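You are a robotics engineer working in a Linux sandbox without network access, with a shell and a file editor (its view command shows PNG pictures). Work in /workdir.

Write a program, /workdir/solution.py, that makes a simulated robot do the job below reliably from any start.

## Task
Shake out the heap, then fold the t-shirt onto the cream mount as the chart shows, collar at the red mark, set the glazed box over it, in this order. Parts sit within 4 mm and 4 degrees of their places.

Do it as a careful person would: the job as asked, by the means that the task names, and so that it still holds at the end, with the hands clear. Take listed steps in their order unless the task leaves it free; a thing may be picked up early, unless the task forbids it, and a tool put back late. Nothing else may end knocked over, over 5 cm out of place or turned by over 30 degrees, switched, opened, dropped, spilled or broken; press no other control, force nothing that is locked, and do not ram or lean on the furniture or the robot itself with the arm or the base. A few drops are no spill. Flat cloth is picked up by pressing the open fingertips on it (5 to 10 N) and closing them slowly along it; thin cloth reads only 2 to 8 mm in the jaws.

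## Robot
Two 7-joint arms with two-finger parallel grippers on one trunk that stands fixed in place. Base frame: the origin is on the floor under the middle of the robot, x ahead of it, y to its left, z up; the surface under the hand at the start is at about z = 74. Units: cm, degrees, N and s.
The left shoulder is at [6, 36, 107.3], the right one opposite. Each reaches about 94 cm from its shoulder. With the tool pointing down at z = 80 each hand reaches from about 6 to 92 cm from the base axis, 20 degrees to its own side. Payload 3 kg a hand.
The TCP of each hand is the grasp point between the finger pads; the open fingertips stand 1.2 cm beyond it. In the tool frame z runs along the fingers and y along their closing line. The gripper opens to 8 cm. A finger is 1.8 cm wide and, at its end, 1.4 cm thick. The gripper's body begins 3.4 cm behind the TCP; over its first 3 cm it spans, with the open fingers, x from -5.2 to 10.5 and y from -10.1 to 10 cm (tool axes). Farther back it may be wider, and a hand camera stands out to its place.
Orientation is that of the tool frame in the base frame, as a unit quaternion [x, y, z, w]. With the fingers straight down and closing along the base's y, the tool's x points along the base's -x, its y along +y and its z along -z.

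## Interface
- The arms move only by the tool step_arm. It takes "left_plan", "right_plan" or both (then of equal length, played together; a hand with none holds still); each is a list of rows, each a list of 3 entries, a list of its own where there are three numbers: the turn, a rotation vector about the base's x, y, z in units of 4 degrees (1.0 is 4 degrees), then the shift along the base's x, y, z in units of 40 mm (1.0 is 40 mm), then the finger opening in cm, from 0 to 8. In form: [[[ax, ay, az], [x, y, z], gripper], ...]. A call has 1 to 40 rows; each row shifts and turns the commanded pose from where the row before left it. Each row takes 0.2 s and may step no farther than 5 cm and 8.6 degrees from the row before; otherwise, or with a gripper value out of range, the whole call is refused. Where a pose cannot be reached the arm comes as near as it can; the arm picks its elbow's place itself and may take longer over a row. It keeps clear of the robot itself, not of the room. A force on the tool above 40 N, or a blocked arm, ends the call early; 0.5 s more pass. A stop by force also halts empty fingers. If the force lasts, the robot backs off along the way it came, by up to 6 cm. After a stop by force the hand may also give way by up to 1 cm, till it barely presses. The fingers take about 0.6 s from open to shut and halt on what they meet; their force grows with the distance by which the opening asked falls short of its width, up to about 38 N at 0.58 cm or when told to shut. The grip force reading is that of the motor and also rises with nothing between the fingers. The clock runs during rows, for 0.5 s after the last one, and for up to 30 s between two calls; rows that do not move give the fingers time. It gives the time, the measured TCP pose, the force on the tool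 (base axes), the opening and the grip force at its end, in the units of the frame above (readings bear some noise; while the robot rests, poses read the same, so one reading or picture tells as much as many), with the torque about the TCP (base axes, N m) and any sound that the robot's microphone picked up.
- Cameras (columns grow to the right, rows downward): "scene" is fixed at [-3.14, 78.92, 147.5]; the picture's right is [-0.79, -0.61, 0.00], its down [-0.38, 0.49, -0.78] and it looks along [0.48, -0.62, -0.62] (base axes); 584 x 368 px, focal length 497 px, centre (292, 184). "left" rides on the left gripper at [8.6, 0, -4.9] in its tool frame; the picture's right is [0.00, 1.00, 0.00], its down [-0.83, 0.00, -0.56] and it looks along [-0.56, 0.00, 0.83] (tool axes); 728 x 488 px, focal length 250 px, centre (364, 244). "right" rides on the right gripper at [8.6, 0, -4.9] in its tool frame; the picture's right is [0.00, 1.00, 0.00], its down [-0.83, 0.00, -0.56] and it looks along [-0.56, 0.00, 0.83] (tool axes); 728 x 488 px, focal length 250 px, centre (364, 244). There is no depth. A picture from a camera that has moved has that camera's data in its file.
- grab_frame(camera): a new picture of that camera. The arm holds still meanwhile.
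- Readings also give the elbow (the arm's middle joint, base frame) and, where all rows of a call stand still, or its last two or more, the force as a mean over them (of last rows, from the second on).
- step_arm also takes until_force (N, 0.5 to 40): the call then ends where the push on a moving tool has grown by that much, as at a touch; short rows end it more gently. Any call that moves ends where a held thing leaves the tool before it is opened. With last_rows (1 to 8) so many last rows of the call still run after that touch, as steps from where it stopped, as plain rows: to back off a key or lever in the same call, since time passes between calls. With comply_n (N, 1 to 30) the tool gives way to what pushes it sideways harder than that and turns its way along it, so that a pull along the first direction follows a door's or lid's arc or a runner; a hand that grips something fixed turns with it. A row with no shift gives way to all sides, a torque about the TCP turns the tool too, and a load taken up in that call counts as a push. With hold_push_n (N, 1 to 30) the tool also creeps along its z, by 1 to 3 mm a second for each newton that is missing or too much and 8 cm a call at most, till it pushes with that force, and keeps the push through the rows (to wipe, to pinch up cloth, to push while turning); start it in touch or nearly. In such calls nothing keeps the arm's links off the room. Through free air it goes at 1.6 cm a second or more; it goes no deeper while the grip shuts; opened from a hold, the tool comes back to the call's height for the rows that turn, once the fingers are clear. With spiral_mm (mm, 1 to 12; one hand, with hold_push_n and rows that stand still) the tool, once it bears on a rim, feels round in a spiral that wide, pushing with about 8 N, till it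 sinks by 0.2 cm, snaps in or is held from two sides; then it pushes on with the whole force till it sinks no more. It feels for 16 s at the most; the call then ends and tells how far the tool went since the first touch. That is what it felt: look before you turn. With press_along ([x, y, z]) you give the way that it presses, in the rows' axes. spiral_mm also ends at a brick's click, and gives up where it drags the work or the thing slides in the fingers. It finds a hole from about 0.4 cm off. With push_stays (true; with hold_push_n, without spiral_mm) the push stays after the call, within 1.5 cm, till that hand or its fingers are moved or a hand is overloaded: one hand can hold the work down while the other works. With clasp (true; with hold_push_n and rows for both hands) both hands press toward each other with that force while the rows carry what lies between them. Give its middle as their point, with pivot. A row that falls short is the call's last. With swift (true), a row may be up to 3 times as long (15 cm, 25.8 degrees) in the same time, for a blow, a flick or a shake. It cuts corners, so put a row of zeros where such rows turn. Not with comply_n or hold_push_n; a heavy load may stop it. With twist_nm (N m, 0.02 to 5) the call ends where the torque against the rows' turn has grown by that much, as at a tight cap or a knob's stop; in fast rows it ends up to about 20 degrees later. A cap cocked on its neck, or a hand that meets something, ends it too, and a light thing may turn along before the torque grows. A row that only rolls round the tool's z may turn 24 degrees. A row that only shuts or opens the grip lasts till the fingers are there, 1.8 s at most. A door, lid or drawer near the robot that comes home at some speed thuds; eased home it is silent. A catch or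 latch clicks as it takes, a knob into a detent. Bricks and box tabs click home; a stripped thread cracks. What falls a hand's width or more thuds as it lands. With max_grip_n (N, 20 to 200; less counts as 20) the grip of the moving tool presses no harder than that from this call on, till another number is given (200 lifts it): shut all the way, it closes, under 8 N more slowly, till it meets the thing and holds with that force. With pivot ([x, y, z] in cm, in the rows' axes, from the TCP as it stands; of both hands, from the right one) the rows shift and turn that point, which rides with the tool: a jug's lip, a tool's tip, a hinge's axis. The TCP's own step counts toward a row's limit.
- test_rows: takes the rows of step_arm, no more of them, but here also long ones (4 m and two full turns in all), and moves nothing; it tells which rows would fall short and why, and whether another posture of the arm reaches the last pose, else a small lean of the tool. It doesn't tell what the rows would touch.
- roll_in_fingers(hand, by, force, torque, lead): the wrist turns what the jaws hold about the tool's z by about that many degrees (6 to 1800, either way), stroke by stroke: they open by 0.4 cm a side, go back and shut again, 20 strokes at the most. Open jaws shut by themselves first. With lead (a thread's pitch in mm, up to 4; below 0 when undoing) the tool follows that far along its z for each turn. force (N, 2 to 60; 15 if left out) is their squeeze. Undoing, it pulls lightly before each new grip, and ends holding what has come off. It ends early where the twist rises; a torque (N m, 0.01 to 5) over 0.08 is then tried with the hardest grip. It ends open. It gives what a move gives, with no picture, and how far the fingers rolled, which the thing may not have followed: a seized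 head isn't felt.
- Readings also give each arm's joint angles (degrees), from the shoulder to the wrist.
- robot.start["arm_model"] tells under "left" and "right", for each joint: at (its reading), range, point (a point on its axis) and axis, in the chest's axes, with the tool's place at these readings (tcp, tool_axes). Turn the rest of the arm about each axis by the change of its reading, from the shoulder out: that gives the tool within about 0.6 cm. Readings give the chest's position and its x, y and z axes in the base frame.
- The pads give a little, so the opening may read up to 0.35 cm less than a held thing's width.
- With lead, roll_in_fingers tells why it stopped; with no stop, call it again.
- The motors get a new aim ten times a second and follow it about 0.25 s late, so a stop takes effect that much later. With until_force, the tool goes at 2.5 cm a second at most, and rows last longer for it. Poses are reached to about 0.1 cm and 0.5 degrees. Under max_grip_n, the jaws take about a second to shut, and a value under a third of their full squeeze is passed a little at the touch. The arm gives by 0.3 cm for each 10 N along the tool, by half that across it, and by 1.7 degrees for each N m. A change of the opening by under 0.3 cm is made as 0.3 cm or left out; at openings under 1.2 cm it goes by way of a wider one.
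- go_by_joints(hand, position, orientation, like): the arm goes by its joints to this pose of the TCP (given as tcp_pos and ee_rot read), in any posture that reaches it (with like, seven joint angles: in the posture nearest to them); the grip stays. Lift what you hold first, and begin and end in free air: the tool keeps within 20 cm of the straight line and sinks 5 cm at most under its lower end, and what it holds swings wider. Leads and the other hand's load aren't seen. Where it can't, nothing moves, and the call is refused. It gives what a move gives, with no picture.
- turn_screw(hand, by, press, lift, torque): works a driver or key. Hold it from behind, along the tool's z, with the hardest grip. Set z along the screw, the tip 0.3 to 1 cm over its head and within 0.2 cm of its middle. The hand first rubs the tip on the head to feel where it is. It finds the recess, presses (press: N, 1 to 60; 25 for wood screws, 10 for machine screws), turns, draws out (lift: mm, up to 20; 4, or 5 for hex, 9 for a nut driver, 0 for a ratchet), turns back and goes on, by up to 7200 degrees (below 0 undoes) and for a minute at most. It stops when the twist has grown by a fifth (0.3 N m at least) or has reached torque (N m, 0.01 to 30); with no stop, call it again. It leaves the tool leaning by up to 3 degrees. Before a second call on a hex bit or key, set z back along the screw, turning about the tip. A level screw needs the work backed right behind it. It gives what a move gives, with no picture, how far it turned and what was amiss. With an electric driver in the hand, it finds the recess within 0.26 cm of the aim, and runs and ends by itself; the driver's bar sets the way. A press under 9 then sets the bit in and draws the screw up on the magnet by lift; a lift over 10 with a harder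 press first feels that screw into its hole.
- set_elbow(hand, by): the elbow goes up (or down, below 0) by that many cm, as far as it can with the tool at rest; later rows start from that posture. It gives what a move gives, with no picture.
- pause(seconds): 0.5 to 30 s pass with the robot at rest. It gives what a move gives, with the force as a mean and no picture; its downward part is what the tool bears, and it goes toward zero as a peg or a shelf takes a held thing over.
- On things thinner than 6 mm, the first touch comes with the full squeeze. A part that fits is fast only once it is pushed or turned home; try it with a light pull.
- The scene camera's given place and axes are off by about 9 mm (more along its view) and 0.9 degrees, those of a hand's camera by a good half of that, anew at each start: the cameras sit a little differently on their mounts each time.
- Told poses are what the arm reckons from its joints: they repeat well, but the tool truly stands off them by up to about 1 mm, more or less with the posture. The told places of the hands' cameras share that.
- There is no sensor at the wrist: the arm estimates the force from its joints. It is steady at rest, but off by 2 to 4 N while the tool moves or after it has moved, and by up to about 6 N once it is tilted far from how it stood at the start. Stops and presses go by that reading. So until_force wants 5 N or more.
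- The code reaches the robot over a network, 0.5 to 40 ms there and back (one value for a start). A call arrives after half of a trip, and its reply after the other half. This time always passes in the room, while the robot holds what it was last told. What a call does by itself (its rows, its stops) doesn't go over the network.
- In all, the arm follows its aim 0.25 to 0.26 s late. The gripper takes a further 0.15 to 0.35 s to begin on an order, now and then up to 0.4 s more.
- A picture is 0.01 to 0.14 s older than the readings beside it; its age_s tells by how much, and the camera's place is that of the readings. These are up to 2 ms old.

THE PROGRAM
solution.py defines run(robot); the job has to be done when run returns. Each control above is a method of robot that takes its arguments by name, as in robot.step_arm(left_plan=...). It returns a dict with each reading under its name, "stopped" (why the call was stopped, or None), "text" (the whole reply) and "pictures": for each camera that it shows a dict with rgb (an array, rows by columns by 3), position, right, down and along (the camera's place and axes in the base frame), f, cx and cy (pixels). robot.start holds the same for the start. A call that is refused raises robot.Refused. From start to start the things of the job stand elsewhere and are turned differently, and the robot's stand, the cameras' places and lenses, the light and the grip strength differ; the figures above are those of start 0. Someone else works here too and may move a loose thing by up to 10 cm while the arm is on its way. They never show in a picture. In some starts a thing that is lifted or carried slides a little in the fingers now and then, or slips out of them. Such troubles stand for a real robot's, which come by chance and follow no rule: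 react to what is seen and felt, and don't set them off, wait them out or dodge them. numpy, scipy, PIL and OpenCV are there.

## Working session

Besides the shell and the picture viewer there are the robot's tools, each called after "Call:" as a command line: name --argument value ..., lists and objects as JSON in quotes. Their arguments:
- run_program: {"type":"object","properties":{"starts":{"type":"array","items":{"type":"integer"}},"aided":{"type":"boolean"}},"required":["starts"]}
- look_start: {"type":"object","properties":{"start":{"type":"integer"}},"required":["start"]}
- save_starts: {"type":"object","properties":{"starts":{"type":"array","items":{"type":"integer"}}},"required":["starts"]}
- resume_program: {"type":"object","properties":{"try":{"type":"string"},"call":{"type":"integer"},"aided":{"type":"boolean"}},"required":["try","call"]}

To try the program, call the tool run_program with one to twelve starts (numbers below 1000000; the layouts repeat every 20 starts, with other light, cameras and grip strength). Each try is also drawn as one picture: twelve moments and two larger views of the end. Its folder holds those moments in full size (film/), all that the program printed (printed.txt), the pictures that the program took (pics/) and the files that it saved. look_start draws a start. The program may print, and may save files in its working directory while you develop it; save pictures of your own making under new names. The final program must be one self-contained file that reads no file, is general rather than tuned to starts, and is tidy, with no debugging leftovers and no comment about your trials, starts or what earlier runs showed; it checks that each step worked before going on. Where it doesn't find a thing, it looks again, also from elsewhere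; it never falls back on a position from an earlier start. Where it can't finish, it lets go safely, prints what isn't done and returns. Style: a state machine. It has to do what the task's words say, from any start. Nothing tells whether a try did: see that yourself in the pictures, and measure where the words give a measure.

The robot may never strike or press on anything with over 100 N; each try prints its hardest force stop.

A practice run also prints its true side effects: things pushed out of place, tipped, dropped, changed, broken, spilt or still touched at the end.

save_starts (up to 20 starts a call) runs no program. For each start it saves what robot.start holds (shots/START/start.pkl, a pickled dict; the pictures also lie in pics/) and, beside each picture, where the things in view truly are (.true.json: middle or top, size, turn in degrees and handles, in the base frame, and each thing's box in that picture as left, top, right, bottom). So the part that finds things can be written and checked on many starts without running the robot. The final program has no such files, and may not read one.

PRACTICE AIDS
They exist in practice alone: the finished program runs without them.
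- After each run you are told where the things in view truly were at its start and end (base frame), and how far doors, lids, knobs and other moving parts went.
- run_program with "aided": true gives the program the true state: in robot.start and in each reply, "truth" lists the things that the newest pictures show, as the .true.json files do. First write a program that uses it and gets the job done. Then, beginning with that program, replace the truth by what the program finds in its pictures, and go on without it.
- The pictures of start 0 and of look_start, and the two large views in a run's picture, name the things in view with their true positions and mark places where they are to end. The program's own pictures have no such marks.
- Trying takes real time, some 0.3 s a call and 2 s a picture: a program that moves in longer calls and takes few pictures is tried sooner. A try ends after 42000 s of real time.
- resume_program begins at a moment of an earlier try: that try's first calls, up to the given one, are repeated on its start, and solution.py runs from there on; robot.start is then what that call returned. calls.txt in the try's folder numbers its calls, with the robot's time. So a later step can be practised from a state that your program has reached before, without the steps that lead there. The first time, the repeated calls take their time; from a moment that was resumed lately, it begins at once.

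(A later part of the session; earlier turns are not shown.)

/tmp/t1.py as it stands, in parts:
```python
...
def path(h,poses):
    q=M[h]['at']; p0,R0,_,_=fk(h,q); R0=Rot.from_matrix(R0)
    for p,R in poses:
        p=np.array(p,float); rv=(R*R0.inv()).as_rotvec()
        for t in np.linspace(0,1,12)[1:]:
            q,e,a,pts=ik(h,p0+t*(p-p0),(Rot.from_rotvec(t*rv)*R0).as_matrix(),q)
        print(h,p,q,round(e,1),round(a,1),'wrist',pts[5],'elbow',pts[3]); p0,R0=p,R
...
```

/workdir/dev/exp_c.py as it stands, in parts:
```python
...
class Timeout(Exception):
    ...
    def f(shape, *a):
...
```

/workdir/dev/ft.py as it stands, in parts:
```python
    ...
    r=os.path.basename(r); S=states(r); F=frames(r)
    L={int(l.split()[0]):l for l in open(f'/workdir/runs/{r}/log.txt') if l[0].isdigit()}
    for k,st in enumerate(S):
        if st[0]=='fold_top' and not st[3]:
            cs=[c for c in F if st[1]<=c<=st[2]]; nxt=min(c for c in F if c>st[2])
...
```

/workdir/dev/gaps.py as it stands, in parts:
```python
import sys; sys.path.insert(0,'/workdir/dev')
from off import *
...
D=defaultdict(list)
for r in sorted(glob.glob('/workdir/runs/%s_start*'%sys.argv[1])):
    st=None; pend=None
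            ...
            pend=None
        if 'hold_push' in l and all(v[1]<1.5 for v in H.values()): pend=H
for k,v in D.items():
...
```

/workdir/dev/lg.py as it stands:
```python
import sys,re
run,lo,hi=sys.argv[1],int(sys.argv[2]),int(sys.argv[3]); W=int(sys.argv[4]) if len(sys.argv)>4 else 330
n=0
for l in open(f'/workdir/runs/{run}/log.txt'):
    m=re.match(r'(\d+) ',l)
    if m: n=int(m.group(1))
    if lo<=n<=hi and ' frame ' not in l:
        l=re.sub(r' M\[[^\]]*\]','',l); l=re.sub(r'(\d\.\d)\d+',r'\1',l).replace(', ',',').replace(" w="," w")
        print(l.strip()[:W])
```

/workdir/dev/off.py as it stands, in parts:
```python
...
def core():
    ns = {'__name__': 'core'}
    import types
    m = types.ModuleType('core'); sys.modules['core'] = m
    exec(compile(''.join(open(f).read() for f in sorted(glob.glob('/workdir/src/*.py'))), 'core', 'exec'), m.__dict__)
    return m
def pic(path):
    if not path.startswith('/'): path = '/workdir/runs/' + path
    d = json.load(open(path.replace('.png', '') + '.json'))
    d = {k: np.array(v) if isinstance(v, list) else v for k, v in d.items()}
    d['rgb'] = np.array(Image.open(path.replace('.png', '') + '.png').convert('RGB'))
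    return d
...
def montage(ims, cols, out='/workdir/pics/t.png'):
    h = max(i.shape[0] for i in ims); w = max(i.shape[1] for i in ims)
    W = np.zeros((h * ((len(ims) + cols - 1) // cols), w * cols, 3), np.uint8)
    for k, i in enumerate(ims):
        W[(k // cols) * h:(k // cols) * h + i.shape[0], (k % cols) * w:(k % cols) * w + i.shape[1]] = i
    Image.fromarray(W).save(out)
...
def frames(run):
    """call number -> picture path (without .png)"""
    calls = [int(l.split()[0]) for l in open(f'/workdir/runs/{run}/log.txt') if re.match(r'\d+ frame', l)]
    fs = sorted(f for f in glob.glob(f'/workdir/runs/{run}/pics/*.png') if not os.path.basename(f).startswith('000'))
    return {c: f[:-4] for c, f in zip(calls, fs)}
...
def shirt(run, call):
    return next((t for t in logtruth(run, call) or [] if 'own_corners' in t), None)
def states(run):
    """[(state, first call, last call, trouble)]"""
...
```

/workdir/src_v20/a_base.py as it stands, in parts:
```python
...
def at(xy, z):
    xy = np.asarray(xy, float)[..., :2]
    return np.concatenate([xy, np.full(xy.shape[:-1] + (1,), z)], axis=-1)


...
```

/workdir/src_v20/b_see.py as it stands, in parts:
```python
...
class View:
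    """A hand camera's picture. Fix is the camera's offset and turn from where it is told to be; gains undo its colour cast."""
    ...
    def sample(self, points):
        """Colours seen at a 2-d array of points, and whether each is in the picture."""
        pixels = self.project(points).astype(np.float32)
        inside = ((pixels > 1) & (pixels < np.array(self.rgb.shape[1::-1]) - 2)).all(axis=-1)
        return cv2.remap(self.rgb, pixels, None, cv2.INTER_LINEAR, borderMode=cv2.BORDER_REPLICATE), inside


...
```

View /workdir/pics/t.png

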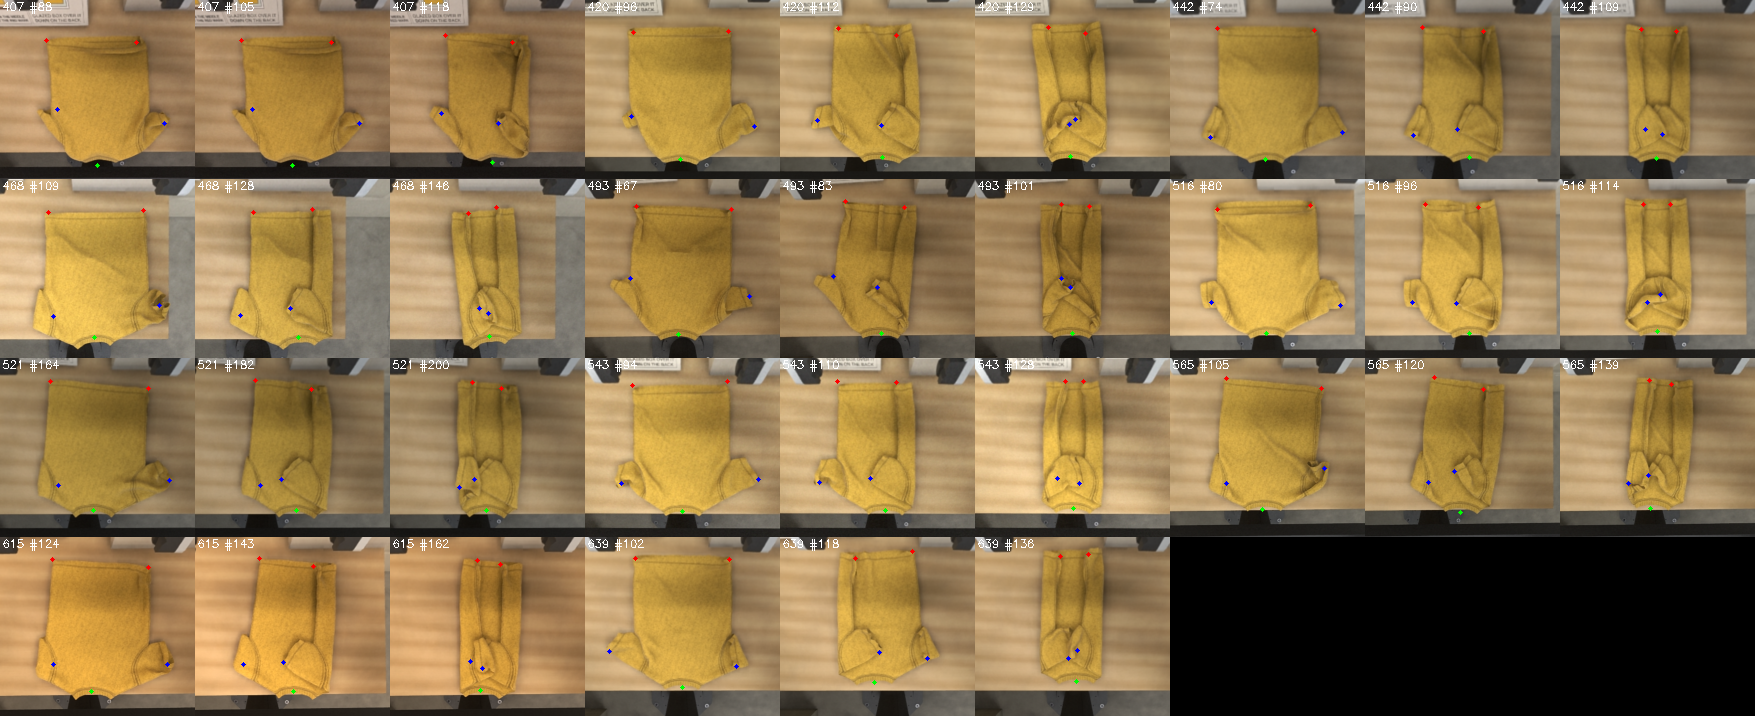

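```bash
cd /workdir/dev; cat > z2.py <<'E'
"""top-down crop of the strip's top with the finger places of the following pinch"""
import sys; sys.path.insert(0,'/workdir/dev')
from off import *
C=core(); px=11; ims=[]
for r in sorted(glob.glob('/workdir/runs/%s_start*'%sys.argv[1])):
    r=os.path.basename(r); S=states(r); F=frames(r)
    L={int(l.split()[0]):l for l in open(f'/workdir/runs/{r}/log.txt') if l[0].isdigit()}
    n=0
    for k,st in enumerate(S):
        if st[0]=='fold_top':
            c=max(c for c in F if c<st[1]); hp=[j for j in L if st[1]<=j<=st[2] and 'hold_push' in L[j]]
            if not hp: continue
            T=[[float(x) for x in m] for m in re.findall(r'[lr] \[([-\d.]+), ([-\d.]+), ([-\d.]+)\]',L[hp[0]])]
            op=float(re.findall(r' g([\d.]+)/',L[hp[0]-1])[0])
            last=max(j for j in L if j<=st[2] and ' t=' in L[j] and re.search(r' g0\.',L[j])); g=re.findall(r' g([\d.]+)/',L[last])
            v=C.View(pic(F[c]),np.zeros(6)); v.rgb=pic(F[c])['rgb'].astype(np.float32); x1,y1=np.mean(T,0)[:2]+[11,10]
            G=np.moveaxis(np.indices((int(16*px),int(20*px))),0,-1)/px; col,ins=v.sample(C.at(np.array([x1,y1])-G,74.8)); im=np.ascontiguousarray((col*1.15).clip(0,255).astype(np.uint8))
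            for t in T:
                for s in (-1,1):
                    a,b=t[0]+s*op/2,t[0]+s*(op/2+1.4); cv2.rectangle(im,(int((y1-t[1]-.9)*px),int((x1-a)*px)),(int((y1-t[1]+.9)*px),int((x1-b)*px)),(255,0,0),1)
            cv2.putText(im,f'{r[-3:]} #{c} {g[0]} {g[-1]} {"BAD" if st[3] else ""}',(2,12),0,0.42,(255,255,255)); ims.append(im)
montage(ims,7)
E
python3 z2.py 020
```

```text
(no output)
```

View /workdir/pics/t.png

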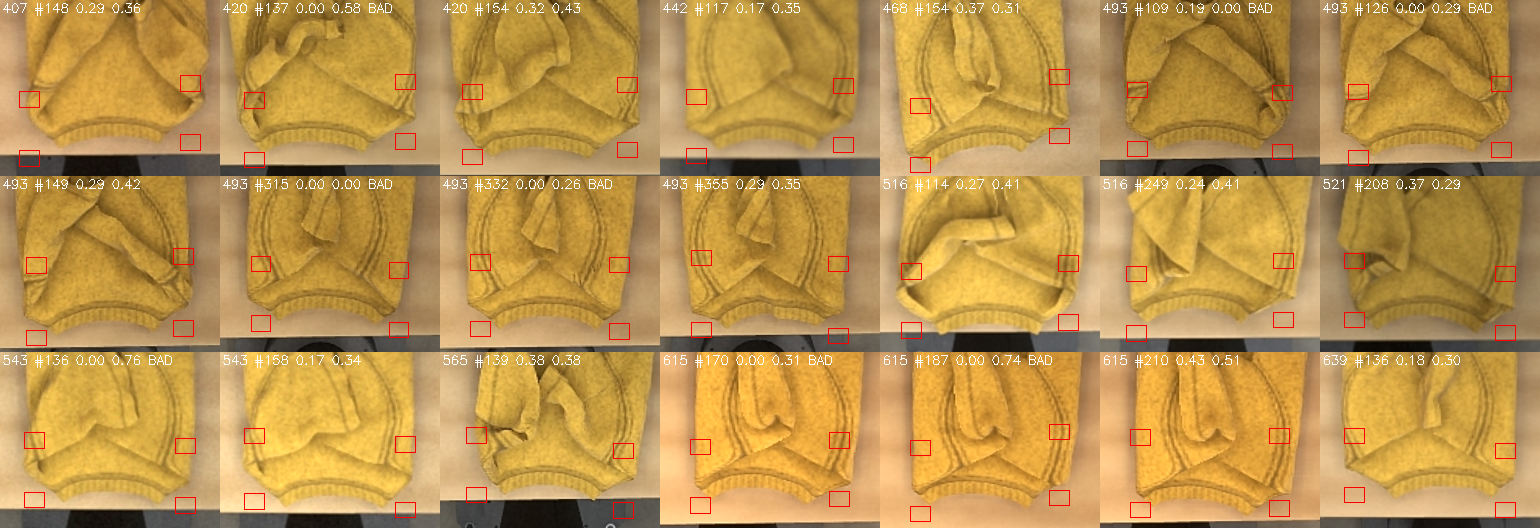

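```bash
cd /workdir/dev; cat > ft2.py <<'E'
import sys; sys.path.insert(0,'/workdir/dev')
from off import *
for r in sorted(glob.glob('/workdir/runs/%s_start*'%sys.argv[1])):
    r=os.path.basename(r); S=states(r); F=frames(r)
    L={int(l.split()[0]):l for l in open(f'/workdir/runs/{r}/log.txt') if l[0].isdigit()}
    for k,st in enumerate(S):
        if st[0]=='fold_top' and not st[3]:
            cs=[c for c in F if st[1]<=c<=st[2]]; nxt=min(c for c in F if c>st[2])
            out=[]
            for c in (cs[0],cs[2],cs[4],nxt):
                t=shirt(r,c) or shirt(r,c+1); tcp=re.findall(r'[lr] \[([-\d.]+), ([-\d.]+), [-\d.]+\]',L[max(j for j in L if j<c and ' t=' in L[j])])
                a,b=sorted(t['own_corners'][:2],key=lambda p:p[1])
                out.append('n%.1f h%.1f(%.1f %.1f) a%.0f tcp%.1f'%(t['neck'][1],(a[1]+b[1])/2,a[1],b[1],-np.degrees(np.arctan2(b[0]-a[0],b[1]-a[1])),np.mean([float(y) for _,y in tcp])))
            print(r[-3:],' | '.join(out)[:-8])
E
python3 ft2.py 020; python3 lg.py 020_start590 17 45 230 | grep -v "^[0-9]* test"| cut -c1-200; grep -h "frame" ../runs/020_start590/log.txt | sed -n '9,20p' | grep -o "^[0-9]* \|'centre': \[[^]]*77.5\]" | tr '\n' ' '
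```

```text
407 n-0.6 h-0.1(-4.0 3.9) a-4 tcp-1.4 | n-0.3 h-0.2(-4.1 3.6) a-8 tcp-1.4 | n0.4 h-1.0(-5.3 3.3) a-7 tcp-0.7 | n-0.2 h-0.8(-5.0 3.5) a-5
420 n-1.1 h0.1(-4.7 5.0) a-8 tcp-1.8 | n-1.0 h0.0(-4.7 4.7) a-8 tcp-1.8 | n-0.3 h-1.3(-6.1 3.5) a-11 tcp-1.1 | n-0.7 h-1.1(-5.8 3.6) a-7
442 n0.0 h-0.6(-5.0 3.7) a-5 tcp-0.5 | n-0.1 h-0.4(-4.4 3.6) a-5 tcp-0.5 | n0.1 h0.2(-3.9 4.3) a-8 tcp-0.5 | n0.4 h0.3(-3.6 4.2) a-5
468 n-4.2 h-2.6(-6.3 1.1) a11 tcp-5.2 | n-4.1 h-2.5(-6.2 1.1) a12 tcp-5.2 | n-1.9 h-2.2(-5.7 1.4) a11 tcp-3.2 | n-1.8 h-1.9(-5.4 1.6) a12
493 n-0.2 h-0.1(-3.4 3.3) a-2 tcp-0.3 | n0.1 h0.4(-2.9 3.6) a-3 tcp-0.3 | n0.9 h1.0(-2.2 4.3) a-1 tcp0.5 | n0.8 h1.2(-1.2 3.7) a2
493 n-1.4 h0.4(-3.1 3.9) a-11 tcp-1.0 | n-1.1 h0.4(-3.1 4.0) a-11 tcp-1.0 | n-0.8 h1.3(-2.0 4.6) a-10 tcp-0.5 | n-0.7 h1.6(-1.8 4.9) a-11
516 n0.9 h0.9(-2.5 4.3) a-0 tcp0.9 | n1.0 h1.0(-2.5 4.4) a2 tcp0.7 | n1.1 h1.1(-2.5 4.8) a2 tcp0.9 | n1.5 h1.4(-2.1 4.9) a5
516 n1.6 h-2.1(-5.1 0.8) a-10 tcp0.1 | n1.7 h-2.1(-5.2 0.9) a-10 tcp0.1 | n-0.8 h-1.9(-5.0 1.1) a-9 tcp-2.3 | n-2.1 h-2.1(-4.9 0.8) a-7
521 n-3.0 h-3.0(-6.8 0.7) a-11 tcp-3.2 | n-2.6 h-2.9(-6.6 0.7) a-10 tcp-3.2 | n-3.4 h-2.8(-6.0 0.5) a-10 tcp-4.0 | n-3.2 h-2.4(-5.5 0.7) a-9
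543 n-1.0 h-0.8(-3.0 1.3) a5 tcp-0.5 | n-1.0 h-1.0(-3.1 1.2) a5 tcp-0.5 | n-0.8 h-0.8(-3.0 1.3) a5 tcp-0.3 | n-1.2 h-0.8(-2.9 1.4) a5
565 n-0.5 h-3.1(-6.0 -0.3) a-12 tcp-1.0 | n-1.2 h-2.9(-5.6 -0.2) a-9 tcp-1.0 | n-3.5 h-2.9(-5.8 0.1) a-14 tcp-3.4 | n-3.9 h-3.1(-6.1 -0.1) a-13
615 n-2.4 h-5.5(-8.4 -2.6) a-11 tcp-3.7 | n-2.3 h-5.5(-8.4 -2.6) a-12 tcp-3.8 | n-4.5 h-5.3(-7.9 -2.7) a-13 tcp-5.8 | n-5.1 h-5.5(-7.9 -3.0) a-8
639 n0.1 h0.7(-2.9 4.3) a4 tcp1.5 | n-0.1 h0.3(-3.2 3.9) a3 tcp1.5 | n-0.1 h-1.6(-6.2 3.0) a-1 tcp1.6 | n-0.3 h-1.8(-6.4 2.9) a-1
STATE park_box
18 t=20.0 w59 n=3 [] r [49.7,1.7,104.1] F[-1.5,0.6,-0.3] g8.0/0 J[34,17,3,98,12,83,33] E0
20 t=21.9 w64 n=6 ['swift'] r [45.8,13.4,86.1] F[-2.3,0.5,1.4] g4.0/0 J[40,39,7,93,21,66,46] E1
22 t=23.0 w69 n=3 ['swift'] r [46.0,13.3,84.1] F[0.7,0.6,1.3] g4.0/0 J[54,33,-3,108,3,39,61] E-1
23 t=25.5 w85 n=7 [] r [45.9,13.3,81.1] F[-0.5,0.2,1.3] g1.2/26 J[54,36,-3,107,3,37,61] E-1
24 t=30.2 w101 n=21 [] r [53.4,-7.6,81.3] F[0.6,1.6,-1.3] g1.2/26 J[35,26,-4,126,4,27,28] E-1
25 t=31.7 w105 n=3 [] r [53.4,-7.7,86.1] F[-0.2,-0.2,-0.2] g3.4/0 J[35,20,-4,127,3,33,28] E-1
STATE park_box
26 t=33.2 w111 n=5 ['swift'] r [59.7,-19.5,104.2] F[-1.9,0.5,0.4] g7.9/0 J[22,17,-8,97,8,87,13] E-1
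28 t=35.6 w116 n=8 ['swift'] r [43.0,-19.4,86.1] F[1.2,-0.7,-1.2] g3.9/0 J[29,7,2,144,-32,49,-33] E1
30 t=36.8 w120 n=3 ['swift'] r [43.0,-19.4,84.2] F[-1.2,-0.3,-1.2] g3.9/0 J[20,5,4,155,0,20,-66] E0
31 t=39.4 w126 n=7 [] r [43.0,-19.4,81.1] F[-0.3,-0.3,-1.6] g1.2/26 J[20,11,3,154,-3,15,-64] E0
32 t=42.1 w135 n=11 [] r [55.4,-19.5,81.2] F[-0.6,-0.4,-1.0] g1.2/26 J[16,23,2,133,-2,25,-70] E1
33 t=43.6 w140 n=3 [] r [55.3,-19.4,86.2] F[2.3,0.4,0.7] g3.4/0 J[15,16,3,133,-2,31,-70] E1
STATE park_box
34 t=45.7 w145 n=7 ['swift'] r [62.7,-19.5,104.7] F[0.3,0.1,-0.4] g7.9/0 J[21,19,-7,94,6,84,12] E-1
36 t=47.2 w149 n=4 ['swift'] r [53.1,-5.0,109.6] F[0.9,0.9,1.0] g7.9/0 J[31,7,0,104,6,77,30] E0
STATE sort_out
38 t=49.3 w155 n=7 ['swift'] l [44.6,25.4,104.2] F[-2.1,1.2,0.6] g8.0/0 J[14,-10,-1,132,5,80,11] E0 | r [45.5,-44.0,103.9] F[0.1,1.0,-0.3] g7.9/0 J[12,-25,-23,148,-11,56,-2] E6
STATE shake_out
41 t=51.3 w185 n=7 ['swift'] l [40.4,30.8,76.3] F[-1.5,-1.0,9.4] g4.5/0 J[7,17,5,162,19,1,-7] E-1 | r [45.5,-44.0,103.9] F[-0.5,-0.8,0.5] g4.4/0 J[12,-25,-23,147,-12,56,-2] E6
42 t=59.4 w639 n=10 ['hold_push_n'] l [40.4,30.8,76.4] F[-1.4,-1.2,7.1] g0.8/6 J[9,16,4,162,19,1,-7] E-1
43 t=62.9 w732 n=15 ['swift'] l [40.4,22.0,118.7] F[-0.6,0.5,0.8] g0.3/27 J[29,-26,-2,126,-9,93,-32] E1
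44 t=65.8 w809 n=12 ['swift'] l [40.5,-17.9,76.6] F[-0.9,2.9,3.6] g0.3/26 J[48,43,9,104,-11,34,-25] E3
45 t=68.2 w875 n=6 [] l [40.5,-18.0,87.5] F[-2.4,0.7,0.0] g2.6/0 J[46,31,12,107,-9,44,-26] E3
STATE sort_out
19  'centre': [43.5, 1.8, 77.5] 21  'centre': [43.5, 1.8, 77.5] 27  'centre': [53.3, -19.5, 77.5] 29  'centre': [53.3, -19.5, 77.5] 35  'centre': [65.7, -19.6, 77.5] 37  'centre': [65.7, -19.6, 77.5] 39  'centre': [65.7, -19.6, 77.5] 47  'centre': [65.7, -19.6, 77.5] 58  'centre': [65.7, -19.6, 77.5] 64  'centre': [65.7, -19.6, 77.5] 67  'centre': [65.7, -19.6, 77.5] 75  'centre': [65.7, -19.6, 77.5] 
```

```bash
cd /workdir/dev; for s in 590 639 543; do grep -B4 "TROUBLE the hands" ../runs/020_start$s/log.txt | grep test | head -2 | cut -c1-330; done;  python3 lg.py 020_start407 88 101 260 | cut -c1-280; COLS=10 PX=3 python3 seq.py 590 639 543 521
```

```text
123 test left hand would fall short: row 10 (row 10: joint 4 at its end (1 is at the shoulder); short by 5.4 cm and 0.0 degrees; another posture of the arm reaches the last pose)
124 test right hand would fall short: row 30 (row 30: the arm would meet the robot's body; short by 2.8 cm and 1.0 degrees; another posture of the arm reaches the last pose)
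89 t=183.7 w2501 n=7 ['swift'] l [54.0,42.1,111.0] F[1.3,0.9,-2.4] g7.9/0 J[-115,31,117,125,-29,73,15] E15 | r [54.1,-41.9,110.9] F[0.2,-0.5,-0.5] g8.0/0 J[-52,-17,42,126,12,67,-17] E-6
90 t=188.5 w2516 n=0 ['hand','position','orientation','like'] l [53.9,42.1,111.0] F[-1.2,0.4,-0.1] g7.9/0 J[-7,-12,0,126,0,66,-7] E-0
91 t=191.4 w2526 n=0 ['hand','position','orientation','like'] r [54.1,-41.8,111.0] F[0.5,0.4,0.0] g8.0/0 J[-7,-12,0,127,0,66,-7] E0
92 t=193.3 w2532 n=6 ['swift'] l [49.9,16.0,87.9] F[1.9,0.0,-1.3] g7.9/0 J[7,9,17,141,-5,31,28] E1 | r [49.9,-15.9,87.9] F[1.5,0.3,-0.6] g8.0/0 J[8,9,16,141,-5,31,28] E1
93 t=195.7 w2541 n=0 ['hand','position','orientation','like'] l [49.9,16.0,87.9] F[1.6,-1.0,-2.2] g7.9/0 J[-51,31,73,138,-47,43,57] E16
94 t=198.1 w2548 n=0 ['hand','position','orientation','like'] r [49.9,-16.0,87.9] F[0.0,-0.8,0.2] g8.0/0 J[-51,31,73,138,-46,42,57] E16
95 test every row is in reach
96 t=200.9 w2558 n=9 [] l [50.6,-12.4,81.9] F[0.6,0.2,-1.2] g3.6/0 J[4,59,53,91,-44,62,70] E15 | r [31.0,-17.8,82.0] F[0.9,0.0,0.5] g3.5/0 J[-64,9,88,170,-40,12,61] E7
99 t=201.8 w2565 n=3 [] l [50.6,-12.4,81.9] F[0.5,1.0,-2.3] g3.6/0 J[4,59,53,91,-44,62,70] E15 | r [31.1,-17.8,82.0] F[0.4,-0.8,0.9] g3.5/0 J[-65,9,88,170,-39,12,61] E6 ['stops so far: 1',"stopped in row 1 (right hand): the arm was blocked (arm near the robot'
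TROUBLE stopped in row 1 (right hand): the arm was blocked (arm near the robot's body); the commanded pose is now the measured one l [50.6,-12.5,81.9,1.4,10.0,1.4] F[0.5,1.0,-2.3] g3.6/0 | r [31.1,-17.8,82.0,1.1,-0.0,1.1] F[0.4,-0.8,0.9] g3.5/0
100 t=205.5 w2578 n=12 [] l [50.7,12.4,88.0] F[1.1,-0.8,0.7] g3.6/0 J[-40,38,69,127,-39,56,55] E17 | r [38.4,-20.0,87.9] F[0.6,0.5,-0.3] g3.5/0 J[-89,24,105,161,-43,33,55] E13 ['stops so far: 1']
101 t=208.0 w2585 n=6 ['swift'] l [53.9,41.9,110.9] F[0.8,2.0,1.1] g3.6/0 J[-106,43,113,124,-39,79,24] E20 | r [54.0,-42.0,111.0] F[1.2,-0.5,-0.1] g3.5/0 J[-106,41,113,124,-38,78,23] E19 ['stops so far: 1']
```

View /workdir/pics/t.png

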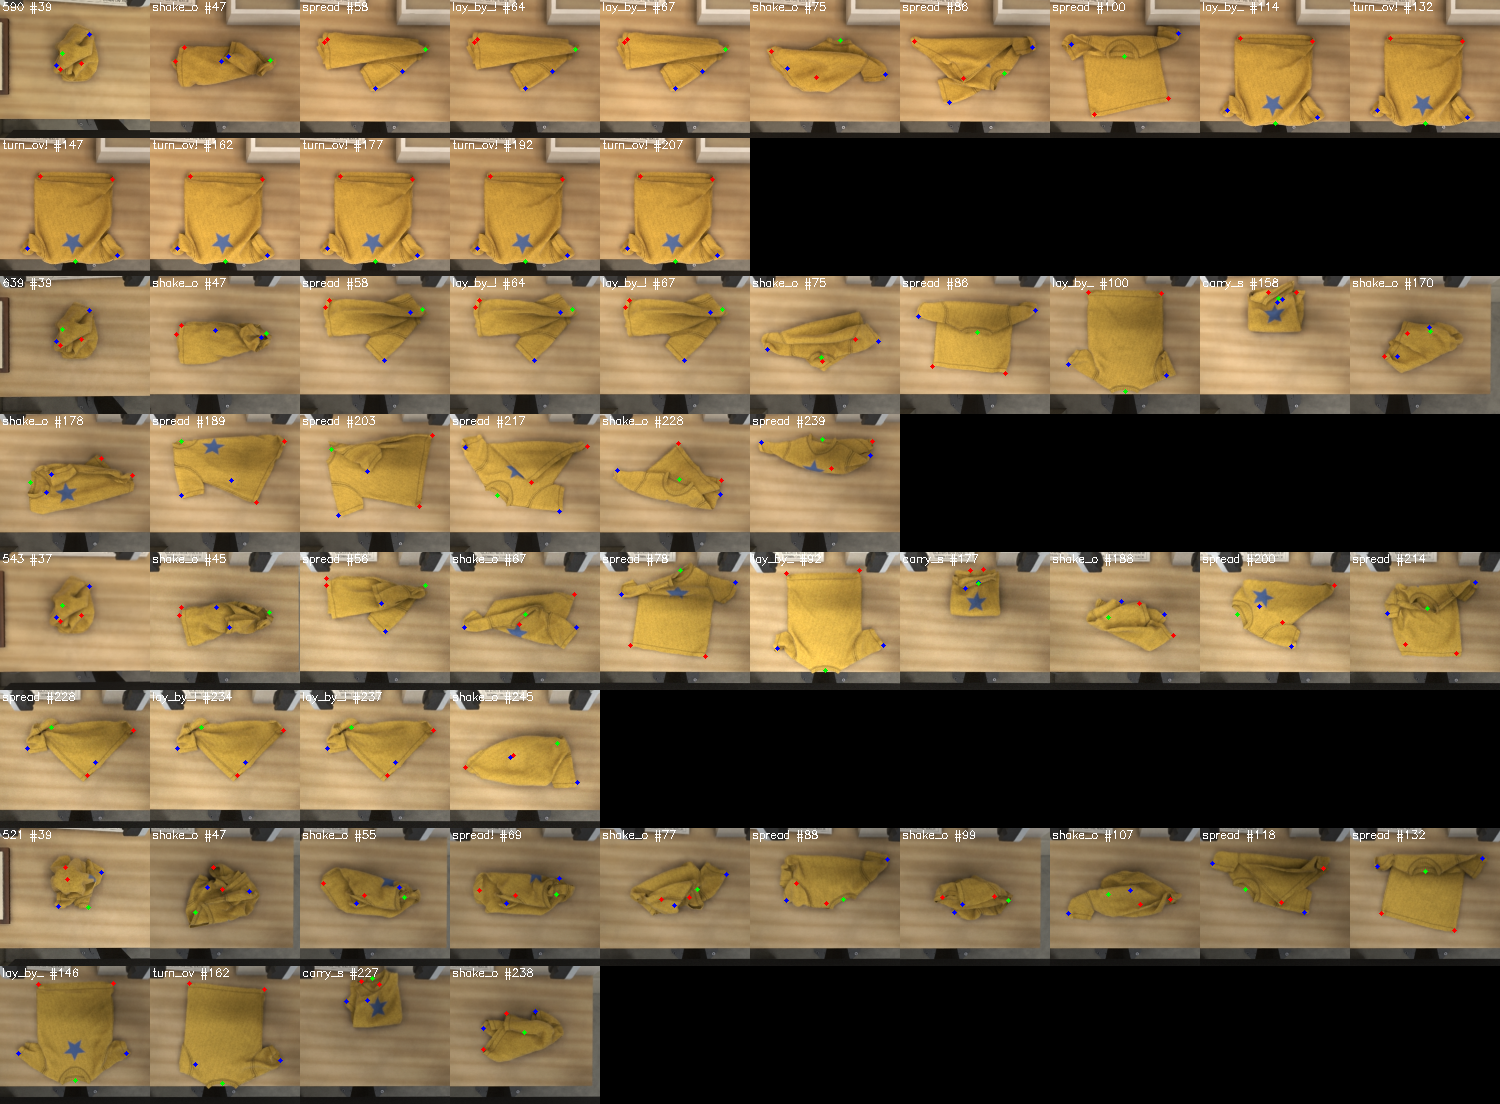

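```bash
cd /workdir; wc -l src/*.py dev/exp_c.py dev/hooks.py; cat src/a_base.py src/b_see.py
```

```text
   93 src/a_base.py
  208 src/b_see.py
  139 src/c_cloth.py
  162 src/d_move.py
  111 src/e_job.py
  381 src/f_shirt.py
  129 src/g_box.py
   60 src/h_run.py
   76 dev/exp_c.py
   49 dev/hooks.py
 1408 total
"""Shake out a t-shirt, fold it onto the mount of a box frame and set the glazed box over it.

Units are cm, degrees, N and s, in the base frame. The shirt is spread face down on the table, with
its collar toward the robot. Its sides are folded in, and its upper half is turned over onto the
lower one, which leaves it face up as the chart shows. Then it is drawn onto the mount.
"""
import math
from collections import Counter
from contextlib import suppress
from dataclasses import dataclass, replace
from itertools import permutations, product

import cv2
import numpy as np
from scipy.ndimage import binary_dilation, binary_fill_holes, distance_transform_edt, map_coordinates
from scipy.optimize import least_squares
from scipy.spatial.transform import Rotation as Rot
from scipy.stats import theilslopes

HANDS = ("left", "right")
SIDE = {"left": 1, "right": -1}
OTHER = {"left": "right", "right": "left"}
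SHOULDER = {hand: np.array([6.0, 36.0 * side, 107.3]) for hand, side in SIDE.items()}
UP = np.array([0.0, 0.0, 1.0])

TABLE = 74.0
BACK_TOP = TABLE + 0.9
MOUNT_TOP = TABLE + 1.5
MOUNT_SIZE = (22.0, 19.0)
BOX_SIZE = (24.8, 21.8)
BOX_HEIGHT = 7.0
BOX_WALL = 1.2


class Trouble(Exception):
    """A step did not work."""


# ---------------------------------------------------------------- geometry

def about(axis, angle):
    return Rot.from_rotvec(np.asarray(axis, float) / np.linalg.norm(axis) * angle, degrees=True)


def tool(yaw=0.0, pitch=0.0, roll=0.0):
    """Fingers down, camera toward the robot. Pitch swings the tips to -x, roll to +y; then yaw."""
    return Rot.from_euler("ZXY", [yaw, roll, pitch], degrees=True) * Rot.from_quat([0, 1, 0, 0])


def heading(angle):
    return np.array([math.cos(math.radians(angle)), math.sin(math.radians(angle))])


def angle_of(v):
    return math.degrees(math.atan2(v[1], v[0]))


def wrap(angle, period=360.0, near=0.0):
    return (angle - near + period / 2) % period - period / 2 + near


def norm(v):
    return np.linalg.norm(v, axis=-1)


def at(xy, z):
    xy = np.asarray(xy, float)[..., :2]
    return np.concatenate([xy, np.full(xy.shape[:-1] + (1,), z)], axis=-1)


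@dataclass
class Rect:
    """A level rectangle whose first side runs along yaw."""
    centre: np.ndarray
    yaw: float
    size: tuple
    z: float

    @property
    def axes(self):
        return np.array([heading(self.yaw), heading(self.yaw + 90)])

    def world(self, local):
        return self.centre + np.asarray(local, float) @ self.axes

    def local(self, points):
        return (np.asarray(points, float)[..., :2] - self.centre) @ self.axes.T

    def border(self, count):
        """Points along the four sides and their outward normals, in the rectangle's own axes."""
        half, along = np.array(self.size) / 2, np.linspace(-0.88, 0.88, count)[:, None]
        normals = np.array([[1.0, 0], [0, 1], [-1, 0], [0, -1]])
        return np.vstack([(n + along * n[::-1]) * half for n in normals]), np.repeat(normals, count, axis=0)


# ---------------------------------------------------------------- pictures

WOOD_TINT = np.array([1.25, 1.05, 0.76])


class View:
    """A hand camera's picture. Fix is the camera's offset and turn from where it is told to be; gains undo its colour cast."""

    def __init__(self, picture, fix, gains=1.0):
        self.picture = picture
        self.rgb = (cv2.GaussianBlur(picture["rgb"].astype(np.float32), (0, 0), 0.8) + 4.0) * np.float32(gains)
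        self.f, self.middle = picture["f"], np.array([picture["cx"], picture["cy"]]) - 0.5
        self.correct(fix)

    def correct(self, fix):
        told = np.array([self.picture[k] for k in ("right", "down", "along")]).T
        self.position = self.picture["position"] + told @ fix[:3]
        self.axes = told @ Rot.from_rotvec(fix[3:], degrees=True).as_matrix()

    def project(self, points):
        local = (points - self.position) @ self.axes
        return self.f * local[..., :2] / np.maximum(local[..., 2:], 1e-3) + self.middle

    def ground(self, pixels, z):
        rays = at((pixels - self.middle) / self.f, 1.0) @ self.axes.T
        return (self.position + rays * ((z - self.position[2]) / rays[..., 2])[..., None])[..., :2]

    def sample(self, points):
        """Colours seen at a 2-d array of points, and whether each is in the picture."""
        pixels = self.project(points).astype(np.float32)
        inside = ((pixels > 1) & (pixels < np.array(self.rgb.shape[1::-1]) - 2)).all(axis=-1)
        return cv2.remap(self.rgb, pixels, None, cv2.INTER_LINEAR, borderMode=cv2.BORDER_REPLICATE), inside


class Grid:
    """A map of the table seen from above: rows run along x, columns along y."""

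    def __init__(self, cell):
        self.cell, self.origin = cell, np.array([5.0, -45.0])
        self.points = self.world(np.moveaxis(np.indices((int(95 / cell), int(155 / cell))), 0, -1))

    def world(self, cells):
        return self.origin + self.cell * np.asarray(cells, float)

    def outline(self, mask):
        contour = max(cv2.findContours(mask.astype(np.uint8), cv2.RETR_EXTERNAL, cv2.CHAIN_APPROX_NONE)[0], key=len)
        return self.world(contour[:, 0, ::-1])


COARSE, FINE = Grid(0.5), Grid(0.2)


def search_rect(view, size, z, bands):
    """The level rectangle that best matches bands of (from, to, weight), measured outward from its edge."""
    colours, inside = view.sample(at(COARSE.points, z))
    blue = np.log(colours[..., 2])
    blue = np.where(inside, blue, np.median(blue[inside])).astype(np.float32)
    reach = int((norm(np.array(size)) / 2 + 4) / COARSE.cell)
    offsets = (np.moveaxis(np.indices((2 * reach + 1,) * 2), 0, -1) - reach) * COARSE.cell
    best_score, best = -np.inf, None
    for yaw in range(-90, 90, 4):
        rect = Rect(np.zeros(2), yaw, size, z)
        outward = np.abs(rect.local(offsets)) - np.array(size) / 2
        halves = []
        for axis in (0, 1):
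            masks = [(outward[..., axis] >= a) & (outward[..., axis] < b) & (outward[..., 1 - axis] < 0) for a, b, _ in bands]
            kernel = sum(weight * mask / mask.sum() for mask, (_, _, weight) in zip(masks, bands))
            halves.append(cv2.filter2D(blue, -1, kernel.astype(np.float32)))
        score = np.minimum(*halves) + 0.3 * np.maximum(*halves)
        cell = np.unravel_index(score.argmax(), score.shape)
        if score[cell] > best_score:
            best_score, best = score[cell], replace(rect, centre=COARSE.world(cell))
    return best


def edge_points(view, rect, reach, count=24):
    """Where bright turns dark across the rectangle's border: pixels, with the outward normal of their side."""
    spots, normals = rect.border(count)
    steps = np.arange(-reach - 0.25, reach + 0.25, 0.03)
    colours, inside = view.sample(at(rect.world(spots[:, None] + steps[:, None] * normals[:, None]), rect.z))
    blue = colours[..., 2]
    fall = blue[:, :-12] - blue[:, 12:]
    peak, rows = fall.argmax(axis=1), np.arange(len(spots))
    near = np.abs(np.arange(fall.shape[1]) - peak[:, None]) < 12
    weights = np.maximum(fall - 0.6 * fall[rows, peak][:, None], 1e-6) * near
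    offsets = (weights * steps[6:-6]).sum(axis=1) / weights.sum(axis=1)
    good = inside.all(axis=1) & (fall[rows, peak] > 0.1 * blue[rows, peak])
    return view.project(at(rect.world(spots + offsets[:, None] * normals), rect.z))[good], normals[good]


def edge_errors(view, rect, pixels, normals):
    local = rect.local(view.ground(pixels, rect.z))
    return (local * normals).sum(axis=1) - np.abs(normals) @ np.array(rect.size) / 2


def fit_rect(view, rect, sides=3):
    """The rectangle moved onto its edges in the picture; None where fewer of its sides show."""
    for reach in (1.2, 0.6, 0.4):
        pixels, normals = edge_points(view, rect, reach)
        if len(pixels) < 14:
            return None

        def errors(p):
            return np.append(edge_errors(view, replace(rect, centre=p[:2], yaw=p[2]), pixels, normals) - p[3], p[3])

        fit = least_squares(errors, [*rect.centre, rect.yaw, 0.0], loss="cauchy", f_scale=0.12)
        rect = replace(rect, centre=fit.x[:2], yaw=fit.x[2])
    close = normals[np.abs(fit.fun[:-1]) < 0.2]
    shown = np.array([(close @ n > 0.5).sum() >= 8 for n in ([1, 0], [0, 1], [-1, 0], [0, -1])])
    return rect if shown.sum() >= sides and shown[::2].any() and shown[1::2].any() and abs(fit.x[3]) < 0.7 else None


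def find_mount(view):
    return fit_rect(view, search_rect(view, MOUNT_SIZE, MOUNT_TOP, [(-2, 0, 0.5), (0, 1.5, -1), (2.2, 3.5, 0.5)]))


def find_box(view, foot=TABLE):
    return fit_rect(view, search_rect(view, BOX_SIZE, foot + BOX_HEIGHT, [(-2.6, -1.6, -0.5), (-1.2, 0, 1), (0.4, 1.5, -0.5)]))


def fit_camera(views, rect, finder, along):
    """The camera's fix, and the rectangle, that make several views of it agree; None if they don't.

    The search begins with the camera shifted along its view by the given distance.
    """
    p = np.array([0, 0, along, 0, 0, 0, *rect.centre, rect.yaw, 0.0])
    for view in views:
        view.correct(p[:6])

    def errors(p, scale):
        fitted, parts = replace(rect, centre=p[6:8], yaw=p[8]), []
        for view in views:
            view.correct(p[:6])
        for view, edge in edges:
            parts.append(edge_errors(view, fitted, *edge) - p[9] * (view.position[2] - rect.z) / 30)
        parts = np.concatenate(parts)
        return np.concatenate([np.sign(parts) * scale * np.sqrt(np.log1p((parts / scale) ** 2)), 0.1 * p[:6], p[9:]])

    for scales in ((1.0, 0.2), (0.2, 0.05)):
        found = [(view, fit_rect(view, rect, sides=4) or finder(view)) for view in views]
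        edges = [(view, edge_points(view, replace(r, yaw=wrap(r.yaw, 180, rect.yaw)), 0.4)) for view, r in found if r]
        if len(edges) < 3:
            return None
        for scale in scales:
            p = least_squares(errors, p, args=(scale,)).x
        misfit, rect = np.median(np.abs(errors(p, 1.0))), replace(rect, centre=p[6:8], yaw=p[8])
    return (p[:6], rect) if misfit < 0.06 and np.abs(p[:6]).max() < 3.2 else None


def rim_heights(views, box):
    """The heights of the rim's four corners, from views taken from different places."""
    edges = [edge_points(view, box, 0.9) for view in views]

    def errors(p):
        rect, parts = replace(box, centre=p[:2], yaw=p[2]), []
        for view, (pixels, normals) in zip(views, edges):
            z = p[3] + rect.local(view.ground(pixels, p[3])) @ p[4:6]
            parts.append(edge_errors(view, replace(rect, z=z), pixels, normals) - p[6])
        return np.concatenate(parts)

    p = least_squares(errors, [*box.centre, box.yaw, box.z, 0, 0, 0], loss="cauchy", f_scale=0.08).x
    corners = np.array([[1, 1], [1, -1], [-1, 1], [-1, -1]]) * np.array(box.size) / 2
    return replace(box, centre=p[:2], yaw=p[2]), p[3] + corners @ p[4:6]


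def colour_gains(views, rect):
    """The gains that give the table round this rectangle the tint of wood."""
    outward = (np.abs(rect.local(COARSE.points)) - np.array(rect.size) / 2).max(axis=-1)
    ring = (outward > 4) & (outward < 9)
    colours = np.vstack([colours[inside & ring] for colours, inside in (view.sample(at(COARSE.points, TABLE)) for view in views)])
    tints = colours / np.cbrt(colours.prod(axis=1, keepdims=True))
    tint = np.median(tints, axis=0)
    for _ in range(5):
        tint = np.median(tints[np.argsort(norm(tints - tint))[:len(tints) // 3]], axis=0)
    return WOOD_TINT / tint


def wood_mask(view):
    """The bare table top on the coarse grid; cloth lying on it counts too."""
    colours, inside = view.sample(at(COARSE.points, TABLE))
    warm = colours[..., 0] / colours[..., 2] > 0.86 * WOOD_TINT[0] / WOOD_TINT[2]
    mask = (inside & warm & (colours[..., 1] > 30)).astype(np.uint8)
    return cv2.morphologyEx(mask, cv2.MORPH_OPEN, np.ones((3, 3), np.uint8)) > 0


def largest(mask):
    count, labels, stats, _ = cv2.connectedComponentsWithStats(mask.astype(np.uint8), connectivity=4)
    return labels == 1 + stats[1:, cv2.CC_STAT_AREA].argmax() if count > 1 else mask


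def table_edges(views):
    """The x of the table's front edge, the y of its right end and the x of its back edge."""
    top = largest(sum(wood_mask(view).astype(int) for view in views) >= 2)
    xs, ys = COARSE.points[:, 0, 0], COARSE.points[0, :, 1]
    front = np.median(xs[top.argmax(axis=0)][top.sum(axis=0) > 20])
    right = np.median(ys[top.argmax(axis=1)][top.sum(axis=1) > 20])
    corner = (ys > right + 2) & (ys < right + 16)
    return front, right, np.percentile(xs[::-1][top[::-1].argmax(axis=0)][corner], 70)


def free_depth(view, front, y_low, y_high):
    """The x at which the first thing stands behind the free strip of table between two y."""
    xs, ys = COARSE.points[:, 0, 0], COARSE.points[0, :, 1]
    taken = ~wood_mask(view)[:, (ys > y_low) & (ys < y_high)]
    taken[xs < front + 28] = False
    return np.percentile(xs[taken.argmax(axis=0)], 20) - COARSE.cell / 2
```

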